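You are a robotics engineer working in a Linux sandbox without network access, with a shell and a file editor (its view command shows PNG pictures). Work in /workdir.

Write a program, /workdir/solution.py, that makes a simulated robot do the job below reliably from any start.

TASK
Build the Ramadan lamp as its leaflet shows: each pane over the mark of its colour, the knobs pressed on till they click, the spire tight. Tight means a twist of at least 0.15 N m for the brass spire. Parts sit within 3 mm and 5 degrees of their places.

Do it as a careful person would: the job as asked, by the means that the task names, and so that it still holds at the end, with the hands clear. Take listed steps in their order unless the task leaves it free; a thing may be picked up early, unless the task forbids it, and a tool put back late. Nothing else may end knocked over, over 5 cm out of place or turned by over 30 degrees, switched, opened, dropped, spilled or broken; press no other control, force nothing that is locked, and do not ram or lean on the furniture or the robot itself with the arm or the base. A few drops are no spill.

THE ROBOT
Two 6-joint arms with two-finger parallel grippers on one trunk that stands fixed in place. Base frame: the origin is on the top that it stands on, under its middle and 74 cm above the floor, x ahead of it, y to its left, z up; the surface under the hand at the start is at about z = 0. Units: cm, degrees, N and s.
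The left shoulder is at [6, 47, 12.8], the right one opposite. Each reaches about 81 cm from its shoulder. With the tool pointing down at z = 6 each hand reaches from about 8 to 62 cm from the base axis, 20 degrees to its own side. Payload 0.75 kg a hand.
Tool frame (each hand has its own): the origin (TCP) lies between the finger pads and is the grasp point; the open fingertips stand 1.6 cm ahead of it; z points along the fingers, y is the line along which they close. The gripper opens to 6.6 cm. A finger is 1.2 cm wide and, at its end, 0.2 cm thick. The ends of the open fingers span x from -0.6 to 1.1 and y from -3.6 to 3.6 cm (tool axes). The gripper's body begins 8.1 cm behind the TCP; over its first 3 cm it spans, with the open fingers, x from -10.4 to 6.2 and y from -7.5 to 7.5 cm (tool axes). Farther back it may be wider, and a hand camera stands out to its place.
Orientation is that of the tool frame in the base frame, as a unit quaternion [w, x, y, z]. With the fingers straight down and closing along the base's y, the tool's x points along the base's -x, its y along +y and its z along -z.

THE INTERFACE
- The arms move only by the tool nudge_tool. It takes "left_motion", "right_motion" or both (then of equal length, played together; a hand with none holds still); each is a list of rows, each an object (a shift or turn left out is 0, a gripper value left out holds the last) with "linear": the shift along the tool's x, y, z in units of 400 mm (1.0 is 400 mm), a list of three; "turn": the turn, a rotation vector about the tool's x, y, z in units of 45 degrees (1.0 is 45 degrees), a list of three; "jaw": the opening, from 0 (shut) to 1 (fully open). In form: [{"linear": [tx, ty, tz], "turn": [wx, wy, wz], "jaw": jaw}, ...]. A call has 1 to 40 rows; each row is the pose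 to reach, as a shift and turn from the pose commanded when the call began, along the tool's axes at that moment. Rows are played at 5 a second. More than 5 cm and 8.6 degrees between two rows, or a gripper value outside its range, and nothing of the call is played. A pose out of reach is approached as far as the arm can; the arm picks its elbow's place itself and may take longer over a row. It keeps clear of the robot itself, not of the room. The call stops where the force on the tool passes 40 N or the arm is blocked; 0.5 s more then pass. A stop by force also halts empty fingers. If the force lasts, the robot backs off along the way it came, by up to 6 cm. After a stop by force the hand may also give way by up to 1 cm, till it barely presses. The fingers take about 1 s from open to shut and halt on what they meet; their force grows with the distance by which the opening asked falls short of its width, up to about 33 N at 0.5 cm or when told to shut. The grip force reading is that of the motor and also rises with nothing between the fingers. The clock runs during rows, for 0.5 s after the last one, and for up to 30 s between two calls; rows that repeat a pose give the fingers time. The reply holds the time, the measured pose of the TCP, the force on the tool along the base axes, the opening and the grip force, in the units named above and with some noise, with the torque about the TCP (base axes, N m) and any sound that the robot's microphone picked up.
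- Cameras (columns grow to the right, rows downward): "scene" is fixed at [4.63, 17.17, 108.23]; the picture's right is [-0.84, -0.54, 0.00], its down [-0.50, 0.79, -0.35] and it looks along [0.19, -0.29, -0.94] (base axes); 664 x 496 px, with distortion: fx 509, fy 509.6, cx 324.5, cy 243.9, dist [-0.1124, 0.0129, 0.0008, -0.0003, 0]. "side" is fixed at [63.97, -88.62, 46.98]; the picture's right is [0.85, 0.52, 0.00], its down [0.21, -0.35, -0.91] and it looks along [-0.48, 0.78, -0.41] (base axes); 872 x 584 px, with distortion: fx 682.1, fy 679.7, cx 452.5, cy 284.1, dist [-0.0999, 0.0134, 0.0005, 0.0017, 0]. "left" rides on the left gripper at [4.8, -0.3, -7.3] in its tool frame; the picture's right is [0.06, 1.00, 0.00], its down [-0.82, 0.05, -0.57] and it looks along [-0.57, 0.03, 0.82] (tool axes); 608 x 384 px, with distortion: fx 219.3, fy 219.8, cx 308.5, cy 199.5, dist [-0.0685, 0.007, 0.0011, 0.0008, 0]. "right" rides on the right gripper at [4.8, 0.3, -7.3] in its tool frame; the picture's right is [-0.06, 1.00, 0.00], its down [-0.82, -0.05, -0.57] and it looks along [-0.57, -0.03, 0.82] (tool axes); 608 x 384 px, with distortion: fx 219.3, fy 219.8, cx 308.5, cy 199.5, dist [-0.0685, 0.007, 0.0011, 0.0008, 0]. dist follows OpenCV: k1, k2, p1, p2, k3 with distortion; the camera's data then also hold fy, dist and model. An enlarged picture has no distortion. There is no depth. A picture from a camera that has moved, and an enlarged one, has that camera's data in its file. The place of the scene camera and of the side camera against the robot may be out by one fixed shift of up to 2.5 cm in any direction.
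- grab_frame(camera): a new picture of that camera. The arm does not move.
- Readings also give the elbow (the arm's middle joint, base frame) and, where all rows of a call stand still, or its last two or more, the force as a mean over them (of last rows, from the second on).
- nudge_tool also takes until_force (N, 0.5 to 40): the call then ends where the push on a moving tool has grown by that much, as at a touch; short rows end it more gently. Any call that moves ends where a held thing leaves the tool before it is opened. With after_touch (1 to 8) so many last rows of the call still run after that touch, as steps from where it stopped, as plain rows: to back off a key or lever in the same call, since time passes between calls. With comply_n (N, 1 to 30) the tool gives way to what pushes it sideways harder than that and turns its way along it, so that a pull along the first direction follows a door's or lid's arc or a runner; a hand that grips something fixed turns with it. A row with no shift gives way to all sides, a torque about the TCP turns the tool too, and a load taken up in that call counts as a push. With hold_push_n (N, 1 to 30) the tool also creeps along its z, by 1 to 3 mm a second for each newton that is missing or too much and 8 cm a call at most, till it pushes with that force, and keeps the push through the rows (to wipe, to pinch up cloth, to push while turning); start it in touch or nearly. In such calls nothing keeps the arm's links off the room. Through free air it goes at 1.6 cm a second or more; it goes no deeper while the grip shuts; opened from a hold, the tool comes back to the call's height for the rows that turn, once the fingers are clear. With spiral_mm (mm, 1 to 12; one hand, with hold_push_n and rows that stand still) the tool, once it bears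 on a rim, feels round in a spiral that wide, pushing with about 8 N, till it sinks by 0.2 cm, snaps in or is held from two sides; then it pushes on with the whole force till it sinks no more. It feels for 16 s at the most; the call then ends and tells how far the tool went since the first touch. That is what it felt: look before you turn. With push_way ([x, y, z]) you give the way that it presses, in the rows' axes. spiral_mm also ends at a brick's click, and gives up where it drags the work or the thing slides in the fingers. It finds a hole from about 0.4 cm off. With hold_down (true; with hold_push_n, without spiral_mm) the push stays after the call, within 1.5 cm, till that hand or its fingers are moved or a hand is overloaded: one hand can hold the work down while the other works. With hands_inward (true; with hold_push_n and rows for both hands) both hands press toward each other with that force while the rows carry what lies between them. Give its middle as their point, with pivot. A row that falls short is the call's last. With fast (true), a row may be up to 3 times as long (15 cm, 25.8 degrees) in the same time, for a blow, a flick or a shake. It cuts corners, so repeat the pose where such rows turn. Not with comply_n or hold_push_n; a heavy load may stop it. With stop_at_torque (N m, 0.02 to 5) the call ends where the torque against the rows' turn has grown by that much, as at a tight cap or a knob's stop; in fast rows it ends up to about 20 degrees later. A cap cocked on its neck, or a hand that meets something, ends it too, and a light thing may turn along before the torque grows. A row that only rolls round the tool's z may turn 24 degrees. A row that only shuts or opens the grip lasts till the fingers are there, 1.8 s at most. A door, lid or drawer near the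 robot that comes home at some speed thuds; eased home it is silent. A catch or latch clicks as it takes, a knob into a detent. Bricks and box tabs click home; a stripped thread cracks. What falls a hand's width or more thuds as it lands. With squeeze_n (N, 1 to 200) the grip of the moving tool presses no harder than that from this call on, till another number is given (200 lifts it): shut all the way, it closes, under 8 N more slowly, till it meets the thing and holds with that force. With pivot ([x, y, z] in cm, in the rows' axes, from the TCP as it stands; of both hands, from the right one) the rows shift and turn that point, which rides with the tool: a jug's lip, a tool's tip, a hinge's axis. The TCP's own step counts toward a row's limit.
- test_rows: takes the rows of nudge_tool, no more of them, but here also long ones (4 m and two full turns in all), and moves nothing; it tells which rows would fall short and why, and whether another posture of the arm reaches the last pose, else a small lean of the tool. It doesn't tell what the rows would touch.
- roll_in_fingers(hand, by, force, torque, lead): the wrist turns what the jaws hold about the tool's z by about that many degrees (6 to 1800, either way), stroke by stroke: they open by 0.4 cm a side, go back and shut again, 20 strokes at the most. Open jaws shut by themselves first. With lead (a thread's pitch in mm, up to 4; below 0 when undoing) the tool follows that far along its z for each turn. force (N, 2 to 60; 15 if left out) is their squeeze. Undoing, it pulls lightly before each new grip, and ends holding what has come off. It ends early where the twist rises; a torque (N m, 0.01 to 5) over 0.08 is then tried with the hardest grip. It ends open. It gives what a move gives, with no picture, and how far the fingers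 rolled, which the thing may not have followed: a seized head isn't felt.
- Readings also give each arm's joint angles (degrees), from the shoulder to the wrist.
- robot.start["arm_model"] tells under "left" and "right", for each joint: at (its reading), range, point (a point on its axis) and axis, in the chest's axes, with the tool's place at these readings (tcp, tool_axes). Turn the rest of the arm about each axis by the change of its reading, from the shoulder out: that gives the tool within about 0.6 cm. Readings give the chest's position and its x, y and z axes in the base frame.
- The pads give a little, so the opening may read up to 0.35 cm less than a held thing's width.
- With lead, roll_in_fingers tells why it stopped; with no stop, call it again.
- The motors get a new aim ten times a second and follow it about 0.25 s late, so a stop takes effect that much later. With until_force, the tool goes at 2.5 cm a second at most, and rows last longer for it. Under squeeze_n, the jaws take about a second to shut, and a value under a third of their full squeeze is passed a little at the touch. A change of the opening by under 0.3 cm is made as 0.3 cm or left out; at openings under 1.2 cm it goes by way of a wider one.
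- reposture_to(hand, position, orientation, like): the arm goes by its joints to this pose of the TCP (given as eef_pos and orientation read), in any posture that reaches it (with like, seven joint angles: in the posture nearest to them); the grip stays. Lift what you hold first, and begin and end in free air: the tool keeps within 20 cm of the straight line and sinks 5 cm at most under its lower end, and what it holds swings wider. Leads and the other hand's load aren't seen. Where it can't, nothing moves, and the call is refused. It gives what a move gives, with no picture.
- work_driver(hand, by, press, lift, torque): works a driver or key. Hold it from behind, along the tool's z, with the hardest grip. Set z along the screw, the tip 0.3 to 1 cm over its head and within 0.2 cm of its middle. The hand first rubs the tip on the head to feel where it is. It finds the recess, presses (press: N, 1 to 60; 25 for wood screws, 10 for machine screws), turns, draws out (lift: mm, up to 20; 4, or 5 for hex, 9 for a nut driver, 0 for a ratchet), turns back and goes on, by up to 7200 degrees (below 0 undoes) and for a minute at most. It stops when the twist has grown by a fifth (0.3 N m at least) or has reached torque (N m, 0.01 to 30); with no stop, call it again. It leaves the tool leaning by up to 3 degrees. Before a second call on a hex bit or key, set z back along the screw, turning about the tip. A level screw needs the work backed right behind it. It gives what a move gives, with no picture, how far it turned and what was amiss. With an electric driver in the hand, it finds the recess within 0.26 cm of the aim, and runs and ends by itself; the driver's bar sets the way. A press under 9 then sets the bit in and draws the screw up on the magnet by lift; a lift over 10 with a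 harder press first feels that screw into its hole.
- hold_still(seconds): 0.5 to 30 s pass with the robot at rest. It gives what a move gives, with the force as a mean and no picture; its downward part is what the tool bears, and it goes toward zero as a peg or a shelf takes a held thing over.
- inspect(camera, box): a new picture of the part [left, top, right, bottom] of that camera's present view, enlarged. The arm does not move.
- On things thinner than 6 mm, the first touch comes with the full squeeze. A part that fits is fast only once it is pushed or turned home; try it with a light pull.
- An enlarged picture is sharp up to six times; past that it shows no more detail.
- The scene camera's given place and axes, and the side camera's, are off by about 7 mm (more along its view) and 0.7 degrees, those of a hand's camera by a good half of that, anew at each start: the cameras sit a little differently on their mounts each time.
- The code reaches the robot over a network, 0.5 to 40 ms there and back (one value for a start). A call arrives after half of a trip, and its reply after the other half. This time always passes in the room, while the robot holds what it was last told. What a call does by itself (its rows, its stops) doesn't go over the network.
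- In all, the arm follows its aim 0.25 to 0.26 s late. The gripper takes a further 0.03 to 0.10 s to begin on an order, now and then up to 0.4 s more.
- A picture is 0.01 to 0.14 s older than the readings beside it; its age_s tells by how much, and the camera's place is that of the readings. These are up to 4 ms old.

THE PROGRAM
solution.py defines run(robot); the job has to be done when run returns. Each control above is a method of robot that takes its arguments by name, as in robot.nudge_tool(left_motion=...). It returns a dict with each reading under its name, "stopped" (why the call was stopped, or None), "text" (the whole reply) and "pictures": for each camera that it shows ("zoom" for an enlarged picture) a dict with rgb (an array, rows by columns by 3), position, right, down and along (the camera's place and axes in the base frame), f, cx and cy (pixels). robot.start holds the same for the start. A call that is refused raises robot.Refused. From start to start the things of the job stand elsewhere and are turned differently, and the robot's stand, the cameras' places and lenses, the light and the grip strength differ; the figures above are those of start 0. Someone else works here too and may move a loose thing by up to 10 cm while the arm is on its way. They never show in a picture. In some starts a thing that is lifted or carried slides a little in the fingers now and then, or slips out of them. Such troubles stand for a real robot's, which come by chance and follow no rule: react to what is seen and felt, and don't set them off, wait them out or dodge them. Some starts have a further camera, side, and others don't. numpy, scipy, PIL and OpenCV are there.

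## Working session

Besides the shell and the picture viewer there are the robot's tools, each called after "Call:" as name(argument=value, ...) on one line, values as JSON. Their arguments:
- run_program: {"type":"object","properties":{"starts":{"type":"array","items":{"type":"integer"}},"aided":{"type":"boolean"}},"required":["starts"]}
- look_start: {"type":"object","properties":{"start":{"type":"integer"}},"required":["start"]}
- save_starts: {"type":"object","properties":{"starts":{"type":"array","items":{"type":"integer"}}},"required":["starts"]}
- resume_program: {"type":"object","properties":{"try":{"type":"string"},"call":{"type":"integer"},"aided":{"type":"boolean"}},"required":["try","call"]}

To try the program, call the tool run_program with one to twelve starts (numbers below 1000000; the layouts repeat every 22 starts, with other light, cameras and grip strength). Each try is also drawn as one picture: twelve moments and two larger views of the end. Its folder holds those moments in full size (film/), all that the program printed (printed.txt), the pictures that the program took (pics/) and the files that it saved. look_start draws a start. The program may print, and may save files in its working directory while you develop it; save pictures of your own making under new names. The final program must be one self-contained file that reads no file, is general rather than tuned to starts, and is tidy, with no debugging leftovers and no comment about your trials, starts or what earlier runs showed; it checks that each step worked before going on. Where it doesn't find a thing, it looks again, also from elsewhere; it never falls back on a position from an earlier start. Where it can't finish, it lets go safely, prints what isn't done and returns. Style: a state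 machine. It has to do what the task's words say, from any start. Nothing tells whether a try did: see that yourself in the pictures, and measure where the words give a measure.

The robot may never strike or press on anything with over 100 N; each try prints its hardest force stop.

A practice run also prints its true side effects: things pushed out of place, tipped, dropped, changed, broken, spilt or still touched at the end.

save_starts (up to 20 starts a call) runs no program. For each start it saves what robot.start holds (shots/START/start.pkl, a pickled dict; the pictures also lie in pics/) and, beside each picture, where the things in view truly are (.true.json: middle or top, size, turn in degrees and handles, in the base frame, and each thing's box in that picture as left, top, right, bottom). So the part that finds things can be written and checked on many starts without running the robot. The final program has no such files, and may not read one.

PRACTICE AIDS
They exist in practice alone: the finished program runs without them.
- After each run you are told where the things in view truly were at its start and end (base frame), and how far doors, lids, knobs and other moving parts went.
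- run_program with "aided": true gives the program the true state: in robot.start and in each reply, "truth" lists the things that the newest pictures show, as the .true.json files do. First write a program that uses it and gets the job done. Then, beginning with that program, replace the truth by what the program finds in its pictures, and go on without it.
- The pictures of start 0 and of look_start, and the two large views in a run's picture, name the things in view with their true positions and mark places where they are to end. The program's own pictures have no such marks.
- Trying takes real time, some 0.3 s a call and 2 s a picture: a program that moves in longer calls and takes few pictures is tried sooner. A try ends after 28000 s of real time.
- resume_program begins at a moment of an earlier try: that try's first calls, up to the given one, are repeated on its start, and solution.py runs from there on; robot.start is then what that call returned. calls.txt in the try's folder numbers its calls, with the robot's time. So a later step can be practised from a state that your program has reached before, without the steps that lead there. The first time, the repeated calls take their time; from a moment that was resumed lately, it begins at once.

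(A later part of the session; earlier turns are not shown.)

```bash
cd /workdir/src; cat d_vision.py e_room.py
```

```text
from b_arm import *

# ------------------------------------------------------------------------------------------ vision


def ramp(value, low, high):
    return np.clip((value - low) / (high - low), 0, 1)


FINE = (0.12, 0.08, 0.06)  # how far edges are looked for, round by round, once a shape is nearly in place
NEAREST = 0.5
TABLE_HUE = np.array([-0.23, 0.11], np.float32)  # logarithms of red and of blue over green


def sample(image, pixels):
    flat = pixels.reshape(-1, pixels.shape[-2], 2).astype(np.float32)
    values = cv2.remap(image, flat, None, cv2.INTER_LINEAR, borderMode=cv2.BORDER_REPLICATE)
    return values.reshape(pixels.shape[:-1] + image.shape[2:])


def in_front(polygon):
    """The part of a polygon, given in a camera's axes, that lies before its lens."""
    kept = []
    for a, b in zip(polygon, np.roll(polygon, -1, 0)):
        if a[2] >= NEAREST:
            kept.append(a)
        if (a[2] >= NEAREST) != (b[2] >= NEAREST):
            kept.append(a + (b - a) * (NEAREST - a[2]) / (b[2] - a[2]))
    return np.array(kept)


class View:
    """An undistorted picture of a hand camera."""

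    def __init__(self, arm, picture):
        self.arm, self.rgb = arm, picture["rgb"]
        self.focal, self.centre = picture["f"], np.array([picture["cx"], picture["cy"]])
        self.size = np.array(self.rgb.shape[1::-1])
        self.q = joints_for(inv(arm.shoulder) @ camera_pose(picture) @ inv(arm.mount))
        self.width = arm.width
        self.place()

    def place(self):
        """Puts the camera, and the fingers in front of it, where the calibration has them."""
        tool = self.arm.links(self.q)[2]
        self.pose = tool @ self.arm.eye
        self.blockers = [(shape, tool @ pose) for shape, pose in fingers(self.width)]

    def pixels(self, points):
        local = carry(inv(self.pose), points)
        return local[..., :2] / np.maximum(local[..., 2:], 0.1) * self.focal + self.centre

    def inside(self, pixels, border=3):
        return np.all((pixels >= border) & (pixels < self.size - 1 - border), -1)

    def scale(self, point):
        """Pixels to the cm at a point."""
        return self.focal / np.maximum(carry(inv(self.pose), point)[..., 2], 1)

    def hidden(self, points, bodies):
        local, hidden = carry(inv(self.pose), points), np.zeros(len(points), bool)
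        for shape, pose in bodies:
            hidden[~hidden] = shape.hides(inv(self.pose) @ pose, local[~hidden])
        return hidden

    @lru_cache(12)
    def smooth(self, sigma=0.8):
        return cv2.GaussianBlur(self.rgb.astype(np.float32), (0, 0), sigma)

    @lru_cache(12)
    def tint(self, colour):
        """How much each pixel has a colour, from 0 to 1; the table serves as the standard."""
        logs = np.log(self.smooth() + 6)
        hue, light = logs[..., ::2] - logs[..., 1:2], logs[..., 1]
        table = norm(hue[::6, ::6] - TABLE_HUE) < 0.13
        table.flat[0] |= not table.any()
        warm, cold = np.moveaxis(hue - (np.median(hue[::6, ::6][table], 0) if table.mean() > 0.05 else TABLE_HUE), -1, 0)
        light = light - np.median(light[::6, ::6][table])
        if colour == "brass":
            return ramp(warm - cold, 0.64, 1.04) * ramp(warm, 0.98, 0.78) * ramp(warm, 0.08, 0.23)
        if colour == "red":
            return ramp(warm, 0.5, 0.75) * ramp(warm + cold, -0.1, 0.15)
        if colour == "green":
            return ramp(warm, 0.15, 0) * ramp(warm + cold, -0.2, -0.45)
        if colour == "blue":
            return ramp(cold, 0.12, 0.35)
        if colour == "table":
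            return ramp(np.hypot(warm, cold), 0.24, 0.14) * ramp(light, -1.0, -0.7)
        pale = ramp(warm, 0.08, 0.18) * ramp(warm, 0.6, 0.5) * ramp(cold, -0.75, -0.55)
        if colour == "white":
            return pale * ramp(light, -0.3, 0.35)
        wood = pale * ramp(cold, -0.12, -0.22) * ramp(light, 0.75, 0.55)
        return wood if colour == "wood" else np.maximum(wood, np.maximum(self.tint("red"), self.tint("green")))

    @lru_cache(4)
    def edge_distances(self):
        """For each of eight directions, how many pixels away the nearest edge with such a normal is."""
        gx, gy = (cv2.Sobel(self.smooth(1.2), -1, *order) for order in ((1, 0), (0, 1)))
        edges = cv2.Canny(gx.astype(np.int16), gy.astype(np.int16), 8, 18, L2gradient=True) > 0
        angle = np.degrees(np.arctan2(2 * np.sum(gx * gy, -1), np.sum(gx ** 2 - gy ** 2, -1))) / 2
        return np.array([cv2.distanceTransform((~edges | (abs(wrap(angle - 22.5 * k, 180)) > 17)).astype(np.uint8), cv2.DIST_L2, 3)
                         for k in range(8)])

    def silhouette(self, bodies):
        mask = np.zeros(self.size[::-1], np.uint8)
        for shape, pose in bodies:
            triangles = carry(inv(self.pose) @ pose, shape.corners)[shape.triangles]
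            triangles = triangles[(triangles[..., 2].max(1) > NEAREST) & (np.linalg.det(triangles) < 0)]
            whole = triangles[..., 2].min(1) >= NEAREST
            for group in [triangles[whole]] + [in_front(triangle)[None] for triangle in triangles[~whole]]:
                for outline in np.round(8 * (group[..., :2] / group[..., 2:] * self.focal + self.centre)).astype(np.int32):
                    cv2.fillConvexPoly(mask, outline, 1, shift=3)
        return mask

    def uncovered(self, bodies):
        """A mask of the pixels that show neither these bodies nor the fingers."""
        return 1 - cv2.dilate(self.silhouette(self.blockers + list(bodies)), np.ones((5, 5), np.uint8))

    def edges(self, shape, pose, others, spacing, outline_only=False):
        """Points on the visible edges (in the shape's axes) and the edges' normals in the picture."""
        ends = shape.corners[shape.edges]
        facing = np.einsum("eki,ei->ek", shape.beside, carry(inv(pose), self.pose[:3, 3]) - ends[:, 0]) > 0
        chosen = facing[:, 0] != facing[:, 1]
        if not outline_only:
            chosen |= shape.creased & facing.all(1)
        ends, outward = ends[chosen], shape.beside[chosen].sum(1)
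        tips = self.pixels(carry(pose, ends))
        astray = np.any((tips.max(1) < 0) | (tips.min(1) > self.size), 1)
        lengths = np.minimum(norm(tips[:, 1] - tips[:, 0]), 2000) * ~astray
        total = np.cumsum(lengths)
        marks = np.arange(spacing / 2, lengths.sum(), spacing)
        edge = np.searchsorted(total, marks)
        along = ends[edge, 1] - ends[edge, 0]
        points = ends[edge, 1] - along * ((total[edge] - marks) / lengths[edge])[:, None]
        world = carry(pose, points)
        pixels = self.pixels(world)
        normals = unit(self.pixels(carry(pose, points + 0.001 * along)) - pixels)[:, ::-1] * (1, -1)
        normals *= np.sign(np.sum(normals * (self.pixels(carry(pose, points + 0.01 * outward[edge])) - pixels), 1))[:, None]
        keep = self.inside(pixels)
        keep[keep] = ~self.hidden(world[keep], self.blockers + list(others) + [(shape, pose)])
        if outline_only:
            beyond = np.c_[(pixels + 2 * normals - self.centre) / self.focal, np.ones(len(pixels))] * 500
            keep[keep] = ~shape.hides(inv(self.pose) @ pose, beyond[keep])
        return points[keep], normals[keep]

    def nearest_edges(self, pixels, normals, reach):
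        """How far along each normal the likeliest change of colour lies, and whether there is one."""
        pitch = max(0.5, reach / 12)
        offsets, image = np.arange(-14, 15) * pitch, self.smooth(max(0.8, round(0.7 * pitch, 1)))
        line = pixels[:, None] + normals[:, None] * offsets[:, None]
        across = (normals[:, ::-1] * (1, -1))[:, None] * 1.5 * max(pitch, 1)
        profile = sum(sample(image, line + side * across) for side in (-1, 0, 1)) / 3
        slope = norm(profile[:, 2:] - profile[:, :-2]) / (2 * pitch)
        peaks = (slope[:, 1:-1] >= slope[:, 2:]) & (slope[:, 1:-1] > slope[:, :-2])
        merit = np.sqrt(slope[:, 1:-1]) * peaks * np.exp(-0.5 * (offsets[2:-2] / (0.6 * reach)) ** 2)
        best = merit.argmax(1)
        left, top, right = (slope[np.arange(len(best)), best + k] for k in range(3))
        finer = np.clip(0.5 * (left - right) / np.minimum(left - 2 * top + right, -1e-6), -0.5, 0.5)
        return offsets[best + 2] + pitch * finer, ramp(top * max(pitch, 1), 1.0, 5.0) * peaks.any(1)


def match_outline(shape, colour, pose, views, spread, axes, others=(), blurs=(0.8, 0.4, 0.2, 0.1)):
    """Searches at random for the pose at which the outline best parts the colour from the rest.

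    spread holds the doubts in shift and turn along the given axes. Gives the pose and the mean contrast.
    """
    chance, tints = np.random.default_rng(0), [view.tint(colour) for view in views]
    for blur in np.repeat(blurs, 2):
        steps = chance.normal(size=(300, 6)) * spread * blur / blurs[0] * np.linspace(0, 1, 300)[:, None]
        moves = axes @ motion(steps) @ inv(axes)
        score, count = np.zeros(len(steps)), 0
        for view, image in zip(views, tints):
            scale = view.scale(carry(pose, shape.middle))
            points, normals = view.edges(shape, pose, others, max(2.0, shape.radius * scale / 20), True)
            if len(points):
                reach = max(1.0, blur * scale)
                image = cv2.blur(image, (2 * int(reach) + 1,) * 2)
                pixels = view.pixels(carry(moves @ pose, points))
                contrast = sample(image, pixels - normals * reach) - sample(image, pixels + normals * reach)
                score += np.sum(contrast * view.inside(pixels, 0), 1)
                count += len(points)
        pose, axes = moves[score.argmax()] @ pose, moves[score.argmax()] @ axes
    return pose, score.max() / (count + 5)


@dataclass
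class Sighting:
    """A shape in a view. The doubts with the listed numbers move it, the first one first."""
    view: View
    shape: Shape
    pose: np.ndarray
    others: list
    doubts: tuple = (0,)
    agreeing: float = 0.0  # the share of its edges that the picture bears out
    points: int = 0


def match_together(sightings, doubts, reaches=(0.3, 0.2, 0.12, 0.08, 0.06)):
    """Draws the shapes' edges onto those in the pictures; each doubt is a pair of axes and a spread along them."""
    axes, spread = np.array([d[0] for d in doubts]), np.concatenate([d[1] for d in doubts])
    x = np.zeros(len(spread))
    for reach in reaches:
        moves = axes @ motion((x + np.vstack([0 * x, 1e-3 * np.eye(len(x))])).reshape(len(x) + 1, -1, 6)) @ inv(axes)
        found = [np.zeros((0, len(x) + 5))]
        for number, sighting in enumerate(sightings):
            view, trials = sighting.view, sighting.pose
            for doubt in sighting.doubts:
                trials = moves[:, doubt] @ trials
            scale = view.scale(carry(trials[0], sighting.shape.middle))
            spacing = np.clip(sighting.shape.radius * scale / 30, 2, 8)
            points, normals = view.edges(sighting.shape, trials[0], sighting.others, spacing)
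            if len(points):
                world = carry(trials, points)
                pixels, scale = view.pixels(world), view.scale(world[0])
                offsets, strength = view.nearest_edges(pixels[0], normals, max(2.0, reach * np.median(scale)))
                slopes = np.sum((pixels[1:] - pixels[0]) * normals, -1) / 1e-3
                columns = [*slopes / scale, offsets / scale, strength, np.maximum(0.015, 0.6 / scale), max(1, len(points) / 50), number]
                found.append(np.transpose(np.broadcast_arrays(*columns)))
        slopes, (offsets, strength, noise, crowding, owner) = np.vstack(found)[:, :len(x)], np.vstack(found)[:, len(x):].T
        step = np.zeros(len(x))
        for tolerance in (0.6, 0.3, 0.2, 0.15):
            misfit = (offsets - slopes @ step) / np.maximum(tolerance * reach, noise)
            weights = strength / (1 + misfit ** 2) ** 2 / noise ** 2 / crowding
            step = np.linalg.solve(slopes.T * weights @ slopes + np.diag(spread ** -2.0), slopes.T * weights @ offsets - x / spread ** 2)
        x = x + step
    moves = axes @ motion(x.reshape(-1, 6)) @ inv(axes)
    for number, sighting in enumerate(sightings):
        for doubt in sighting.doubts:
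            sighting.pose = moves[doubt] @ sighting.pose
        sighting.points = np.sum(owner == number)
        sighting.agreeing = np.sum((strength * (abs(offsets - slopes @ step) < 2 * noise))[owner == number]) / (sighting.points + 5)


def likely_moves(sightings, axes, limits, count):
    """Different motions, within limits along the axes, that bring the shapes' edges near like edges in the pictures."""
    chance, outlines = np.random.default_rng(0), []
    for sighting in sightings:
        view, shape = sighting.view, sighting.shape
        scale = view.scale(carry(sighting.pose, shape.middle))
        points, normals = view.edges(shape, sighting.pose, sighting.others, np.clip(shape.radius * scale / 15, 2, 16))
        some = chance.permutation(len(points))[:120]
        outlines.append((view, scale, carry(sighting.pose, points[some]), np.round(heading(normals[some]) / 22.5).astype(int) % 8))
    points = np.vstack([carry(inv(axes), outline[2]) for outline in outlines] + [UP])[None]
    levers = np.r_[1, 1, 1, np.radians(norm(np.cross(np.eye(3)[:, None], points)).max(1))]
    steps = chance.uniform(-1, 1, (5000, 6)) * limits * np.linspace(0, 1, 5000)[:, None] ** 0.2
    grain = np.prod(2 * (limits * levers)[limits > 0]) ** (1 / np.sum(limits > 0)) / len(steps) ** (1 / np.sum(limits > 0))
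    for reach in np.geomspace(max(1.3 * grain, 0.12), 0.06, 4):
        moves, score = axes @ motion(steps) @ inv(axes), np.zeros(len(steps))
        for view, scale, world, direction in outlines:
            column, row = np.moveaxis(np.clip(np.round(view.pixels(carry(moves, world))), 0, view.size - 1).astype(int), -1, 0)
            score += np.exp(-(view.edge_distances()[direction, row, column] / max(reach * scale, 1.3)) ** 2).sum(1)
        ranked, best = steps[np.argsort(-score)], []
        while len(ranked) and len(best) < 20:
            best.append(ranked[0])
            ranked = ranked[norm((ranked - ranked[0]) * levers) > max(1.5 * reach, 0.25)]
        nudges = chance.normal(size=(60, 1, 6)) * np.linspace(0, 0.8 * reach, 60)[:, None, None] * (limits > 0) / np.maximum(levers, 0.01)
        steps = (best + nudges).reshape(-1, 6)
    return axes @ motion(best[:count]) @ inv(axes)


def agreeing(sightings):
    return sum(s.agreeing * s.points for s in sightings) / max(1, sum(s.points for s in sightings))


def search_edges(sightings, axes, spread, limits, count=8):
    """Gives the sightings of one shape the pose, within wide limits, at which most of its edges are borne out."""
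    trials = []
    for move in [np.eye(4), *likely_moves(sightings, axes, np.array(limits, float), count)]:
        moved = [replace(sighting, pose=move @ sighting.pose, doubts=(0,)) for sighting in sightings]
        match_together(moved, [(move @ axes, spread)], FINE)
        corners = sightings[0].shape.corners
        trials.append((agreeing(moved) - 0.03 * norm(carry(moved[0].pose, corners) - carry(sightings[0].pose, corners)).mean(), moved))
    for sighting, best in zip(sightings, max(trials, key=lambda trial: trial[0])[1]):
        sighting.pose, sighting.agreeing, sighting.points = best.pose, best.agreeing, best.points


def overlap(shape, colour, poses, views, others=()):
    """For each pose, how well the shape's silhouette and the patch of its colour coincide, from 0 to 1."""
    common, either = np.zeros(len(poses)), np.full(len(poses), 1e-6)
    for view in views:
        masks = [view.silhouette([(shape, pose)]) for pose in poses]
        reach = 2 * int(0.4 * view.scale(carry(poses[0], shape.middle))) + 3
        window = (cv2.dilate(np.max(masks, 0), np.ones((reach, reach), np.uint8)) & view.uncovered(others)) > 0
        tint, area = view.tint(colour)[window], view.scale(carry(poses[0], shape.middle)) ** 2
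        common += [np.minimum(mask[window], tint).sum() / area for mask in masks]
        either += [np.maximum(mask[window], tint).sum() / area for mask in masks]
    return common / either


def photograph(arm, point=None, radius=0.0):
    """A picture by the arm's camera: all of its view, or enlarged round a point."""
    arm.rest()
    size = np.array(arm.lens["size"], float)
    middle, half = size / 2, size / 2
    if point is not None:
        local = carry(inv(arm.tool @ arm.eye), point)
        half = half * np.clip(arm.lens["f"] * radius / local[2] / half[1], 1 / 6, 1)
        middle = np.clip(local[:2] / local[2] * arm.lens["f"] + (arm.lens["cx"], arm.lens["cy"]), half, size - half)
    reply = arm.robot.inspect(camera=arm.side, box=[*(middle - half).tolist(), *(middle + half).tolist()])
    return View(arm, reply["pictures"]["zoom"])
from d_vision import *

# ------------------------------------------------------------------------------- keeping clear

CELL, CORNER, CELLS = 0.2, np.array([-16.0, -76.0]), (440, 760)  # the map's rows run along x
MARGINS = (0.0, 0.2, 0.4, 0.8, 1.4, 2.2)
ROOM = 1.3  # kept round a travelling arm
ARMS_APART = 9.0
PALM_POINTS = PALM.skin(1.8)
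FOREARM_POINTS = Shape(box(-2.5, 2.5, -2.5, 2.5, 8, FOREARM + 2)).skin(4.0)


def disc(radius):
    return cv2.getStructuringElement(cv2.MORPH_ELLIPSE, (2 * round(radius / CELL) + 1,) * 2)


def cells(points):
    index = np.clip(np.round((np.nan_to_num(points[..., :2]) - CORNER) / CELL).astype(int), 0, np.subtract(CELLS, 1))
    return index[..., 0], index[..., 1]


def map_points():
    """x and y of every cell of the map."""
    return np.moveaxis(np.indices(CELLS, np.float32), 0, -1) * CELL + CORNER.astype(np.float32)


def footprint(shape, pose, margin):
    """A mask of the map's cells under a shape and within a margin of it."""
    outline = cv2.convexHull(np.transpose(cells(carry(pose, shape.corners)))[:, ::-1].astype(np.int32))
    return cv2.dilate(cv2.fillConvexPoly(np.zeros(CELLS, np.uint8), outline, 1), disc(margin)) > 0


@lru_cache
def finger_points(width):
    return np.vstack([carry(pose, shape.skin(0.6)) for shape, pose in fingers(width)])


class Obstacles:
    """A height map of all that stands on the table."""

    def __init__(self, heights, bodies=()):
        heights = heights.copy()
        for shape, pose in bodies:
            points = carry(pose, shape.skin(0.14))
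            np.maximum.at(heights, cells(points), points[:, 2].astype(np.float32))
        heights[heights <= 0] = -9
        self.layers = np.stack([cv2.dilate(heights, disc(margin)) for margin in MARGINS[1:]], -1)

    def gap(self, points):
        """The least distance from each set of points to an obstacle, up to the widest margin."""
        above = np.maximum(points[..., 2:].astype(np.float32) - self.layers[cells(points)], 0)
        return np.minimum(np.hypot(above.min(-2, initial=99), MARGINS[:-1]).min(-1), MARGINS[-1])


def coarse_points(arm, q):
    """Few points that lie within 3 cm of every part of the hand and the forearm."""
    elbow, _, tool = arm.links(q)
    hand = [(0, 0, z) for z in range(0, -21, -4)] + [(0, y, z) for y in (-5, 5) for z in (-4, -9)] + [(-8, 0, -10), (4, 0, -9)]
    return np.concatenate([carry(tool, hand), carry(elbow, [(0, 0, z) for z in range(0, 30, 5)])], -2)


def gaps(arm, q, obstacles, width):
    """At each of these joint readings, the room round the fingers and round the rest of the arm."""
    tips, body = [np.zeros(0)], [np.zeros(0)]
    for first in range(0, len(q), 200):
        elbow, _, tool = arm.links(q[first:first + 200])
        palm = carry(inv(elbow) @ tool, PALM_POINTS)
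        folded = np.any((norm(palm[..., :2]) < 4.2) & (palm[..., 2] < FOREARM - 7.5), -1)
        points = np.concatenate([carry(tool, PALM_POINTS), carry(elbow, FOREARM_POINTS)], -2)
        body.append(np.minimum(obstacles.gap(points), points[..., 2].min(-1)) * ~folded)
        tips.append(obstacles.gap(carry(tool, finger_points(round(width, 1)))))
    return np.concatenate(tips), np.concatenate(body)


def off_turret(arm, tool):
    """How far the hand keeps from the arm's own turret, beyond what the robot insists on."""
    points = carry(inv(arm.shoulder) @ tool, PALM_POINTS)
    return np.hypot(norm(points[..., :2]), np.maximum(points[..., 2], 0)).min(-1) - 11


def is_clear(arm, q, obstacles, load):
    """At each of these joint readings, whether the arm and its load have room to travel over the table."""
    q = np.atleast_2d(q)
    clear = allowed(q)
    q = q[clear]
    tool = arm.links(q)[2]
    good = (np.minimum(*gaps(arm, q, obstacles, arm.width)) >= ROOM) & (carry(tool, PAD)[:, 2] >= 3.5)
    good &= off_turret(arm, tool) > 0
    if load is not None:
        points = carry(tool, load)
        good &= (obstacles.gap(points) >= ROOM) & (points[..., 2].min(-1) >= 3)
    clear[clear] = good
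    return clear


def apart(arm, q, points):
    """At each of these joint readings, how far the arm's coarse points keep from other points."""
    return norm(coarse_points(arm, q)[..., None, :] - points.reshape(-1, 3)).min((-1, -2), initial=99)


def find_route(starts, goals, clear):
    """Corners of a way in joint space on which clear holds. starts and goals hold the two ends, each followed by
    places above it; failing a way over those, two trees grow toward each other."""
    def free(a, b):
        return clear(np.linspace(a, b, int(abs(b - a).max() / 1.5) + 3)[1:-1]).all()

    start, goal, chance = starts[0], goals[0], np.random.default_rng()
    if free(start, goal):
        return [goal]
    trees = [[[ends[0]]] + [[ends[0], q] for q in ends[1:] if clear(q)[0] and free(ends[0], q)] for ends in (starts, goals)]
    for out, home in sorted(itertools.product(*trees), key=lambda pair: sum(norm(b[-1] - b[0]) for b in pair))[1:]:
        if free(out[-1], home[-1]):
            return (out + home[::-1])[1:]
    for attempt in range(600):
        grown, waiting = trees[attempt % 2], trees[1 - attempt % 2]
        target = start + (goal - start) * chance.random() + chance.normal((0, -12, -8, 0, 0, 0), (20, 18, 18, 20, 20, 30))
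        branch = min(grown, key=lambda b: norm(b[-1] - target))
        target = branch[-1] + (target - branch[-1]) * chance.choice([0.25, 1])
        if clear(target)[0] and free(branch[-1], target):
            grown.append(branch + [target])
            partner = min(waiting, key=lambda b: norm(b[-1] - target))
            if free(target, partner[-1]):
                return (grown[-1] + partner[::-1])[::1 if attempt % 2 == 0 else -1][1:]
    raise Setback("no free way for the arm")
```

```bash
cd /workdir/src; cat e2_things.py f_bench.py
```

```text
from e_room import *

# ------------------------------------------------------------------------------------------ things


class Rest:
    """One way in which a shape lies on a flat top."""

    def __init__(self, shape, level, tipped=np.eye(4), yaws=(0, 0)):
        """level is the height at which it is looked for, yaws the range of turns that look different."""
        corners = carry(tipped, shape.corners)
        self.pose = shift(*-carry(tipped, shape.middle)[:2], -corners[:, 2].min()) @ tipped
        self.shape, self.level = shape, level
        step = min(20, np.degrees(0.5 / shape.radius))
        self.yaws = np.linspace(*yaws, int(np.ptp(yaws) / step) + 1, endpoint=False)
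        self.few_yaws = np.linspace(*yaws, int(np.ptp(yaws) / 61) + 1, endpoint=False)

    def stencil(self, yaw):
        """Weights for the map's cells: positive within the shape, negative round it."""
        points = carry(turn(Z, yaw) @ self.pose, self.shape.skin(0.14))
        half = int(norm(points[:, :2]).max() / CELL) + 7
        inside = np.zeros((2 * half + 1,) * 2, np.float32)
        inside[tuple(np.round(points[points[:, 2] > self.level - 0.1, :2].T / CELL).astype(int) + half)] = 1
        ring = cv2.dilate(inside, disc(1.0)) - cv2.dilate(inside, disc(0.2))
        return inside / inside.sum() - ring / ring.sum()


@dataclass(eq=False)
class Grip:
    pose: np.ndarray  # of the tool in the part's axes
    width: float
    opening: float
    cost: float
    final: bool  # whether the part may be fitted in this grip


def grips(point, depth, width, tilts, axes=(np.eye(4),), plays=(1.3, 0.6), cost=0.0, final=180):
    """Grips that close along the y of the axes and lean about it, the fingertips reaching depth past the point."""
    return [Grip(shift(*point) @ base @ turn(Y, 180 + tilt) @ shift(-PAD[0], 0, depth - PAD[2]), width, width + play,
                 cost + (play < 1), abs(tilt) <= final) for base in axes for tilt in tilts for play in plays]


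def fan(widest, step):
    return np.arange(-widest, widest + 1, step)


@dataclass(eq=False)
class Kind:
    name: str
    shape: Shape
    colour: str
    rests: list
    twins: np.ndarray = None  # the turns that leave it as it was
    grips: list = None
    count: int = 1


@dataclass(eq=False)
class Thing:
    kind: Kind
    pose: np.ndarray
    setbacks: int = 0
    rest: np.ndarray = None  # its pose when it was last picked up

    @property
    def middle(self):
        return carry(self.pose, self.kind.shape.middle)

    @property
    def support(self):
        """The height of its lowest point."""
        return carry(self.pose, self.kind.shape.corners)[:, 2].min()

    @property
    def body(self):
        return self.kind.shape, self.pose


def kind_of(name, shape, colour, rests, *more, **options):
    return Kind(name, shape, colour, [Rest(shape, *rest) for rest in rests], *more, **options)


UPRIGHT, LYING = np.eye(4), turn(Y, 90)
ROUND, SIXFOLD, TWOFOLD = (turn(Z, np.arange(0, 360, step)) for step in (15, 60, 180))
PANE_RESTS = [(8.4, UPRIGHT, (0, 180)), (0.2, turn(X, 90), (0, 180))]
KNOB_TIP = (0, 0, 2.4)
KNOB_PRESSES = [Grip(shift(*KNOB_TIP) @ turn(Y, 180 + tilt) @ shift(-flank), 0, 0, 0, True)  # with a flank of the shut fingers
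                for tilt, flank in ((63, -0.79), (-69, 1.27))]
PANE_GRIPS = grips((0, 0, 7.9), 1.0, 0.3, fan(30, 10), plays=[1.8])

leaflet = kind_of("leaflet", LEAFLET, "white", [(0, UPRIGHT, (-20, 20))])
frame = kind_of("frame", FRAME, "brass", [(2.0, UPRIGHT, (0, 60))])
rack = kind_of("rack", RACK, "wood or glass", [(1.1, UPRIGHT, (0, 180))])
board = kind_of("board", BOARD, "wood", [(1.1, UPRIGHT, (0, 180))])
candle = kind_of("candle", CANDLE, "white", [(6.3,), (1.5, LYING, (0, 360))], ROUND,
                 grips((0, 0, 6), 0.9, 3, fan(75, 15)))
red_pane = kind_of("red pane", PANE, "red", PANE_RESTS, TWOFOLD, PANE_GRIPS, count=3)
green_pane = kind_of("green pane", PANE, "green", PANE_RESTS, TWOFOLD, PANE_GRIPS, count=3)
collar = kind_of("collar", COLLAR, "brass", [(0.5, UPRIGHT, (0, 60))], SIXFOLD,
                 grips((0, 5.65, 0.55), 0.35, 2.5, fan(20, 10), TWOFOLD))
knob = kind_of("knob", KNOB, "brass", [(0.65, LYING, (0, 360)), (1.1,)], ROUND,
               grips((0, 0, 1.0), 0.38, 1.3, fan(120, 15), final=75)
               + grips((0, 0, 1.2), 0.42, 2.4, fan(20, 20), turn(X, [90, -90]), cost=2, final=-1)
               + grips((0, 0, 0.75), 0.38, 1.55, [-110, -90, -70, 70, 90, 110], turn(X, [30, -30]), [1.3, 0.7], 3, -1), count=6)
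dome = kind_of("dome", DOME, "brass", [(2.0, UPRIGHT, (0, 60)), (4.5, turn(Y, 114.6) @ turn(Z, 30), (0, 360))], SIXFOLD,
               grips((0, 0, 6.45), 0.6, 2.2, fan(70, 10), turn(Z, [0, 15, 30, 45]), plays=[1.5]))
blue_bead = kind_of("blue bead", BLUE_BEAD, "blue", [(1.1,), (1.5, LYING, (0, 360))], ROUND,
                    grips((0, 0, 1.1), 0.55, 3, fan(90, 15)))
white_bead = kind_of("white bead", WHITE_BEAD, "white", [(0.8,), (1.1, LYING, (0, 360))], ROUND,
                     grips((0, 0, 0.8), 0.42, 2.2, fan(90, 15)))
spire = kind_of("spire", SPIRE, "brass", [(1.25, LYING, (0, 360)), (1.1, turn(Y, 112.5), (0, 360)), (1.0,)], ROUND,
                grips((0, 0, 0.76), 0.48, 2.5, np.outer([1, -1], [18, 34, 38, 52, 56, 72, 90, 112]).ravel(), final=-1)
                + grips((0, 0, 0.76), 0.35, 2.5, [0]))
FITTINGS = leaflet, board, rack
KINDS = leaflet, frame, collar, dome, board, rack, red_pane, green_pane, candle, spire, blue_bead, white_bead, knob


@dataclass(eq=False)
class Seat:
    """The place of a part on the part that guides it."""
    kind: Kind
    base: Kind
    place: np.ndarray
    entry: float  # how far above its place the part meets its guide
    clear: float = 0.0  # and how far above it things that stand beside its way
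    thing: Thing = None  # the part that sits there
    fast: bool = False  # whether it has been pressed or screwed on, if it has to be
    done: bool = False

    @property
    def hover(self):
        """How far above its place the part is lined up."""
        return max(self.entry, self.clear) + 0.7


def seats_of_lamp(pane_kinds):
    """The leaflet's steps in their order; within a step the order is free."""
    return [[Seat(candle, frame, shift(z=DECK), 1.26)],
            [Seat(kind, frame, side @ shift(0, PANE_PLANE, DECK), POST_TOP - DECK, PIN_TOP - DECK)
             for kind, side in zip(pane_kinds, SIXFOLD)],
            [Seat(collar, frame, shift(z=POST_TOP), PIN_TOP - POST_TOP)],
            [Seat(knob, frame, corner @ shift(PIN_CIRCLE, 0, POST_TOP + 1), 0.9) for corner in SIXFOLD],
            [Seat(dome, collar, shift(z=0.3), 0.7, 2.0)],
            [Seat(blue_bead, dome, shift(z=7.2), 4.5)],
            [Seat(white_bead, dome, shift(z=9.4), 2.3)],
            [Seat(spire, dome, shift(z=11), 0.7)]]
from e2_things import *

# --------------------------------------------------------------------------------------- the bench

WHOLE_TABLE = [(x, y * side) for side in (1, -1) for y, row in ((48, (54, 37, 20)), (28, (3, 20, 37, 54)), (6, (54, 37, 20, 3)))
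               for x in row]


def places_round(point, radius):
    return point[:2] + radius * np.array([(0, 0), (1, 0), (0.3, 1), (-0.8, 0.6), (-0.8, -0.6), (0.3, -1)])


def unseen_ground():
    """Heights to keep above while the table has not been looked at."""
    x, y = np.moveaxis(map_points(), -1, 0)
    return np.maximum(16 + 2.2 * np.maximum(x - 50, 0), robot_ground())


def robot_ground():
    """Heights of the camera mast and of the arms' feet."""
    x, y = np.moveaxis(map_points(), -1, 0)
    mast, foot = np.hypot(np.maximum(x, 0), y), np.hypot(np.maximum(x - 6, 0), abs(y) - 47)
    return np.select([mast < 2.6, mast < 3.7, mast < 4.9, (foot < 5.5) & (x > 0), foot < 6.9, foot < 10.6],
                     [99, 12, 7, 21, 9.5, 1.0], 0).astype(np.float32)


class Bench:
    """What is known of the table, and the arms' safe ways over it."""

    def __init__(self, robot):
        self.left, self.right = self.arms = [Arm(robot, "left"), Arm(robot, "right")]
        self.ground = unseen_ground()
        self.table = None  # a mask of its top on the map
        self.things = []
        self.steps = []  # the leaflet's steps, each a list of seats
        self.haze = np.zeros(CELLS, np.float32)  # heights that a lost thing may reach
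        self.setbacks = 0  # since the last part was fitted

    @property
    def seats(self):
        return sum(self.steps, [])

    @property
    def lamp(self):
        """The frame and all that is on it."""
        return [self.the(frame)] + [seat.thing for seat in self.seats if seat.thing]

    @property
    def loose(self):
        return [thing for thing in self.things if thing not in self.lamp]

    def move_lamp(self, pose):
        change = shift(*pose[:2, 3]) @ turn(Z, heading(pose[:3, 0])) @ inv(self.the(frame).pose)
        for thing in self.lamp:
            thing.pose = change @ thing.pose

    def whims(self, shape):
        """Random costs, so that a choice that has failed is not made again and again."""
        return np.random.default_rng().random(shape) * min(0.6 * self.setbacks, 3)

    def forget(self, thing):
        self.things.remove(thing)
        self.haze[footprint(*thing.body, 10)] = thing.kind.shape.corners[:, 2].max() + WOOD_TOP

    def lacks(self, kind):
        return kind.count - sum(thing.kind is kind for thing in self.things)

    def the(self, kind):
        return next(thing for thing in self.things if thing.kind is kind)

    def pose_of(self, seat):
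        return self.the(seat.base).pose @ seat.place

    def set_down(self, thing):
        """Gives a thing the height of the top that lies under it."""
        cell = cells(thing.middle)
        on_wood = any(footprint(*other.body, 0)[cell] for other in self.things if other.kind in (board, rack))
        top = WOOD_TOP if on_wood else min(self.ground[cell], WOOD_TOP) if thing.kind is collar else robot_ground()[cell]
        thing.pose = shift(z=top - thing.support) @ thing.pose

    def other(self, arm):
        return self.right if arm is self.left else self.left

    def bodies(self, *without):
        return [thing.body for thing in self.things if thing not in without]

    def obstacles(self, *without):
        return Obstacles(np.maximum(self.ground, self.haze), self.bodies(*without, self.left.held, self.right.held))

    def room(self, *without, avoid=False):
        """For each cell of the map, how far the bare table reaches round it."""
        taken = np.any([footprint(*body, 0) for body in self.bodies(*without)], 0) | avoid
        return cv2.distanceTransform((self.table & (self.ground == 0) & ~taken).astype(np.uint8), cv2.DIST_L2, 5) * CELL

    def roomy(self, arm, alone=False):
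        """A test for joint readings at which the arm and its load may travel."""
        obstacles, other = self.obstacles(), self.other(arm)
        load = carry(arm.grip, arm.held.kind.shape.skin(1.0)) if arm.held else None
        points = coarse_points(other, other.q)
        least = 0 if alone else min(ARMS_APART, apart(arm, arm.q, points) - 0.4)
        return lambda q: is_clear(arm, q, obstacles, load) & (apart(arm, q, points) > least)

    def back_out(self, arm):
        """Raises the hand, straight up if it can, till it has room to travel."""
        roomy, tool = self.roomy(arm, alone=True), arm.tool
        homeward = unit((arm.shoulder - tool)[:3, 3] * (1, 1, 0))
        for way in (UP, unit(UP - tool[:3, 2]), unit(UP + homeward), homeward):
            poses = shift(*np.outer(way, np.arange(0, 24, 0.7))) @ tool
            q = arm.solve(poses)
            good = roomy(q) & np.logical_and.accumulate(np.isfinite(q).all(1))
            if good[0]:
                return
            if good.any():
                return arm.step_to(poses[good.argmax()])

    def go(self, arm, q):
        self.back_out(arm)
        ends = [[end, *arm.solve(shift(z=[4, 9, 15]) @ arm.links(end)[2])] for end in (arm.q, q)]
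        arm.follow(find_route(*ends, self.roomy(arm)))

    def come_to(self, arm, tool, way, distance):
        """Brings the hand to a distance from a pose, travelling the last of it along the way toward that pose."""
        poses = shift(*np.outer(way, distance + np.arange(0, 22, 0.5))) @ tool
        q = arm.solve(poses)
        good = self.roomy(arm)(q) & np.logical_and.accumulate(allowed(q))
        if not good.any():
            raise Setback("no room for the hand to come in")
        first = good.argmax()
        first += first > 0 and good[first + 1:first + 2].any()
        self.go(arm, q[first])
        arm.settle(poses[first], 0.25, tries=2)
        if first:
            arm.step_to(poses[0], 1.0)

    def park(self, arm):
        side = np.sign(arm.shoulder[1, 3])
        q = arm.solve(shift(26, 42 * side, 29) @ turn(Y, 180))
        if abs(q - arm.q).max() > 5:
            self.go(arm, q)

    def viewpoints(self, arm, point, distances, slants, pitch=24):
        """Joint readings and camera poses that show a point in the part of the picture above the fingers."""
        distance, slant, azimuth, roll = grid(distances, slants, np.arange(0, 360, 30), np.arange(0, 360, 30))
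        cameras = (shift(*point) @ turn(Z, azimuth) @ turn(Y, slant) @ shift(z=distance) @ turn(X, 180)
                   @ turn(Z, roll) @ turn(X, -pitch))[(slant > 0) | (azimuth == 0)]
        q = arm.solve(cameras @ inv(arm.eye))
        return q[allowed(q)], cameras[allowed(q)]

    def face(self, arm, thing, distances, slants, liking=lambda ways: 0, strokes=(0,)):
        """Moves a camera to where it sees most of a thing; liking rates the directions from the thing to it.
        It leaves room for the other hand to rise and sink by the strokes."""
        q, cameras = self.viewpoints(arm, thing.middle, distances, slants)
        other = self.other(arm)
        swept = carry(shift(z=strokes), coarse_points(other, other.q))
        places, place = np.unique(cameras[:, :3, 3].round(2), axis=0, return_inverse=True)
        points = carry(thing.pose, thing.kind.shape.skin(thing.kind.shape.radius / 2))
        blockers = self.bodies(thing) + other.bodies
        hidden = np.array([np.any([shape.hides(shift(*-eye) @ pose, points - eye) for shape, pose in blockers], 0).mean()
                           for eye in places])
        rays = cameras[:, :3, 3] - thing.middle
        cost = (4 * hidden + self.whims(len(places)) / 3)[place.ravel()] + norm(rays) / 15 + norm(q - arm.q) / 500 - liking(unit(rays))
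        roomy = self.roomy(arm)
        for batch in np.array_split(q[np.argsort(cost)], len(q) // 60 + 1):
            for choice in batch[roomy(batch) & (apart(arm, batch, swept) > ARMS_APART + 0.5)][:1]:
                return self.go(arm, choice)
        raise Setback(f"the {arm.side} camera cannot face the {thing.kind.name}")

    def take_over(self, arm, opening=JAW):
        """Makes an empty hand ready for work, with the other one out of its way."""
        self.back_out(arm)
        self.park(self.other(arm))
        arm.set_jaw(opening)

    def sweep(self, places=WHOLE_TABLE):
        """Wide pictures of these places on the table."""
        views = []
        for place in places:
            arm = self.left if place[1] > 0 else self.right
            arm = self.other(arm) if arm.held else arm
            self.take_over(arm)
            q, cameras = self.viewpoints(arm, (*place, 0), [34, 38], [0, 10, 20, 30], 28)
            cost = norm(cameras[:, :2, 3] - place) + 15 * abs(cameras[:, 0, 0]) + 0.03 * norm(q - arm.q)
            q = q[np.argsort(cost + 4 * self.whims(len(q)))[:150]]
            for choice in q[self.roomy(arm)(q)][:1]:
                self.go(arm, choice)
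                views.append(photograph(arm))
        return views


def seen_from_above(view, image, height):
    """A picture of a view laid onto the map at a height."""
    lens = np.array([[view.focal, 0, view.centre[0]], [0, view.focal, view.centre[1]], [0, 0, 1]])
    plane = np.array([[0, CELL, CORNER[0]], [CELL, 0, CORNER[1]], [0, 0, height], [0, 0, 1]])
    return cv2.warpPerspective(image, lens @ inv(view.pose)[:3] @ plane, CELLS[::-1], flags=cv2.INTER_LINEAR | cv2.WARP_INVERSE_MAP)


def spot_frame(views):
    """The frame is the only brass thing that fills a disc as wide as its deck."""
    guesses = []
    for view in views:
        brass = seen_from_above(view, view.tint("brass"), DECK - 1)
        filled = cv2.filter2D(brass, -1, disc(6.6) / disc(6.6).sum())
        cell = np.unravel_index(filled.argmax(), CELLS)
        guesses.append((filled[cell], CORNER + CELL * np.array(cell), view))
    found = []
    for _, place, view in sorted(guesses, key=lambda guess: -guess[0])[:4]:
        for yaw in (0, 20, 40):
            found.append(measure_frame(view, shift(*place) @ turn(Z, yaw), 1.0, 8))
    pose, share = max(found, key=lambda result: result[1])
    if share < 0.4:
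        raise Setback("the frame is not to be seen")
    return shift(*pose[:2, 3]) @ turn(Z, heading(pose[:3, 0]))


def measure_frame(view, pose, doubt, yaw_doubt):
    spread = np.array([doubt, doubt, doubt, 2 * doubt, 2 * doubt, yaw_doubt])
    pose, _ = match_outline(FRAME, "brass", pose, [view], spread, pose @ shift(z=5), blurs=(1.2, 0.6, 0.3, 0.15)[int(doubt < 1):])
    sighting = Sighting(view, FRAME, pose, [])
    search_edges([sighting], pose @ shift(z=5), spread, [0.4, 0.4, 0.4, 0, 0, 3], 2)
    return sighting.pose, sighting.agreeing


def fit_errors(sightings, frame):
    """Sets the arms' errors so that all sightings (view, frame's pose in the camera's axes) agree.

    Gives the frame's pose and each sighting's misfit in cm.
    """
    marks = hexagon([(7, 0), (5.6, PIN_TOP)]).reshape(-1, 3)
    arms = list(dict.fromkeys(view.arm for view, _ in sightings))
    doubts = np.array([[0.2] * 3 + [0.3] * 3, [2.0] * 6, [1.5] * 6, [0.4] * 3 + [0.6] * 3])

    def misfits(x):
        pose = frame @ motion(np.c_[x[:, :2], np.zeros((len(x), 3)), x[:, 2]])
        rows = []
        for view, seen in sightings:
            errors = x[:, 3:].reshape(len(x), -1, 4, 6)[:, arms.index(view.arm)] * doubts
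            camera = view.arm.links(view.q, errors)[2] @ view.arm.mount @ motion(errors[:, 3])
            expected, wanted = carry(inv(camera) @ pose, marks), carry(seen, marks)
            rows.append((expected[..., :2] / expected[..., 2:] - wanted[:, :2] / wanted[:, 2:]) * wanted[:, 2:])
        return np.stack(rows, 1).reshape(len(x), len(sightings), -1)

    x = least_squares(lambda x: np.c_[misfits(x).reshape(len(x), -1) / 0.03, x[:, 3:]], 3 + 24 * len(arms), 4)
    for arm, errors in zip(arms, x[3:].reshape(-1, 4, 6) * doubts):
        arm.errors = errors
    return frame @ shift(x[0], x[1]) @ turn(Z, x[2]), np.sqrt(np.mean(misfits(x[None])[0] ** 2, 1))


def calibrate(bench, pose):
    """Finds each arm's errors from pictures of the frame, taken in very different postures.

    Gives the frame's pose and the views.
    """
    sightings = []
    for arm in bench.arms[::-1]:
        bench.take_over(arm)
        q, _ = bench.viewpoints(arm, carry(pose, (0, 0, 6)), [28, 35], [0, 15, 30, 45], 22)
        q = q[bench.roomy(arm)(q)]
        chosen, seen = [q[norm(q - q.mean(0)).argmin()]], 0
        while len(chosen) < 9:
            chosen.append(q[(norm((q[:, None] - chosen) * (2, 1.5, 1.2, 1, 1, 0.4)).min(1) + 10 * bench.whims(len(q))).argmax()])
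        while chosen:
            bench.go(arm, chosen.pop(norm(np.array(chosen) - arm.q).argmin()))
            view = photograph(arm, carry(pose, (0, 0, 6)), 12 if seen < 2 else 10)
            found, share = measure_frame(view, pose, *((1.5, 4) if seen < 3 else (0.5, 1.5)))
            note("cal", arm.side, round(share, 2))
            if share > 0.65:
                sightings.append((view, inv(view.pose) @ found))
                pose, misfits = fit_errors(sightings, pose)
                seen += 1
            elif seen + len(chosen) < 7:
                break
        if seen > 7 and misfits.max() > 0.06:
            del sightings[misfits.argmax()]
            pose, misfits = fit_errors(sightings, pose)
        if seen < 7 or misfits.max() > 0.08:
            raise Setback("the pictures of the frame do not agree")
    note("calibrated", six_of(pose), misfits)
    return pose, [view for view, _ in sightings]


def read_marks(views, pose):
    """How red the mark on each side of the frame is, from -1 for green to 1."""
    redness = []
    for side in pose @ SIXFOLD:
        points, total, weight = carry(side, [(x, 6.76, 3.11) for x in np.linspace(-1.5, 1.5, 7)]), 0, 30
        for view in views:
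            size = unit(view.pose[:3, 3] - points[3]) @ side[:3, 1] * view.scale(points[3])
            shown = view.inside(view.pixels(points)) & ~view.hidden(points, view.blockers)
            if size > 3.5 and shown.any():
                total += size * sample((view.tint("red") - view.tint("green")).astype(np.float32), view.pixels(points[shown])).sum()
                weight += size * shown.sum()
        redness.append(total / weight)
    return np.array(redness)
```

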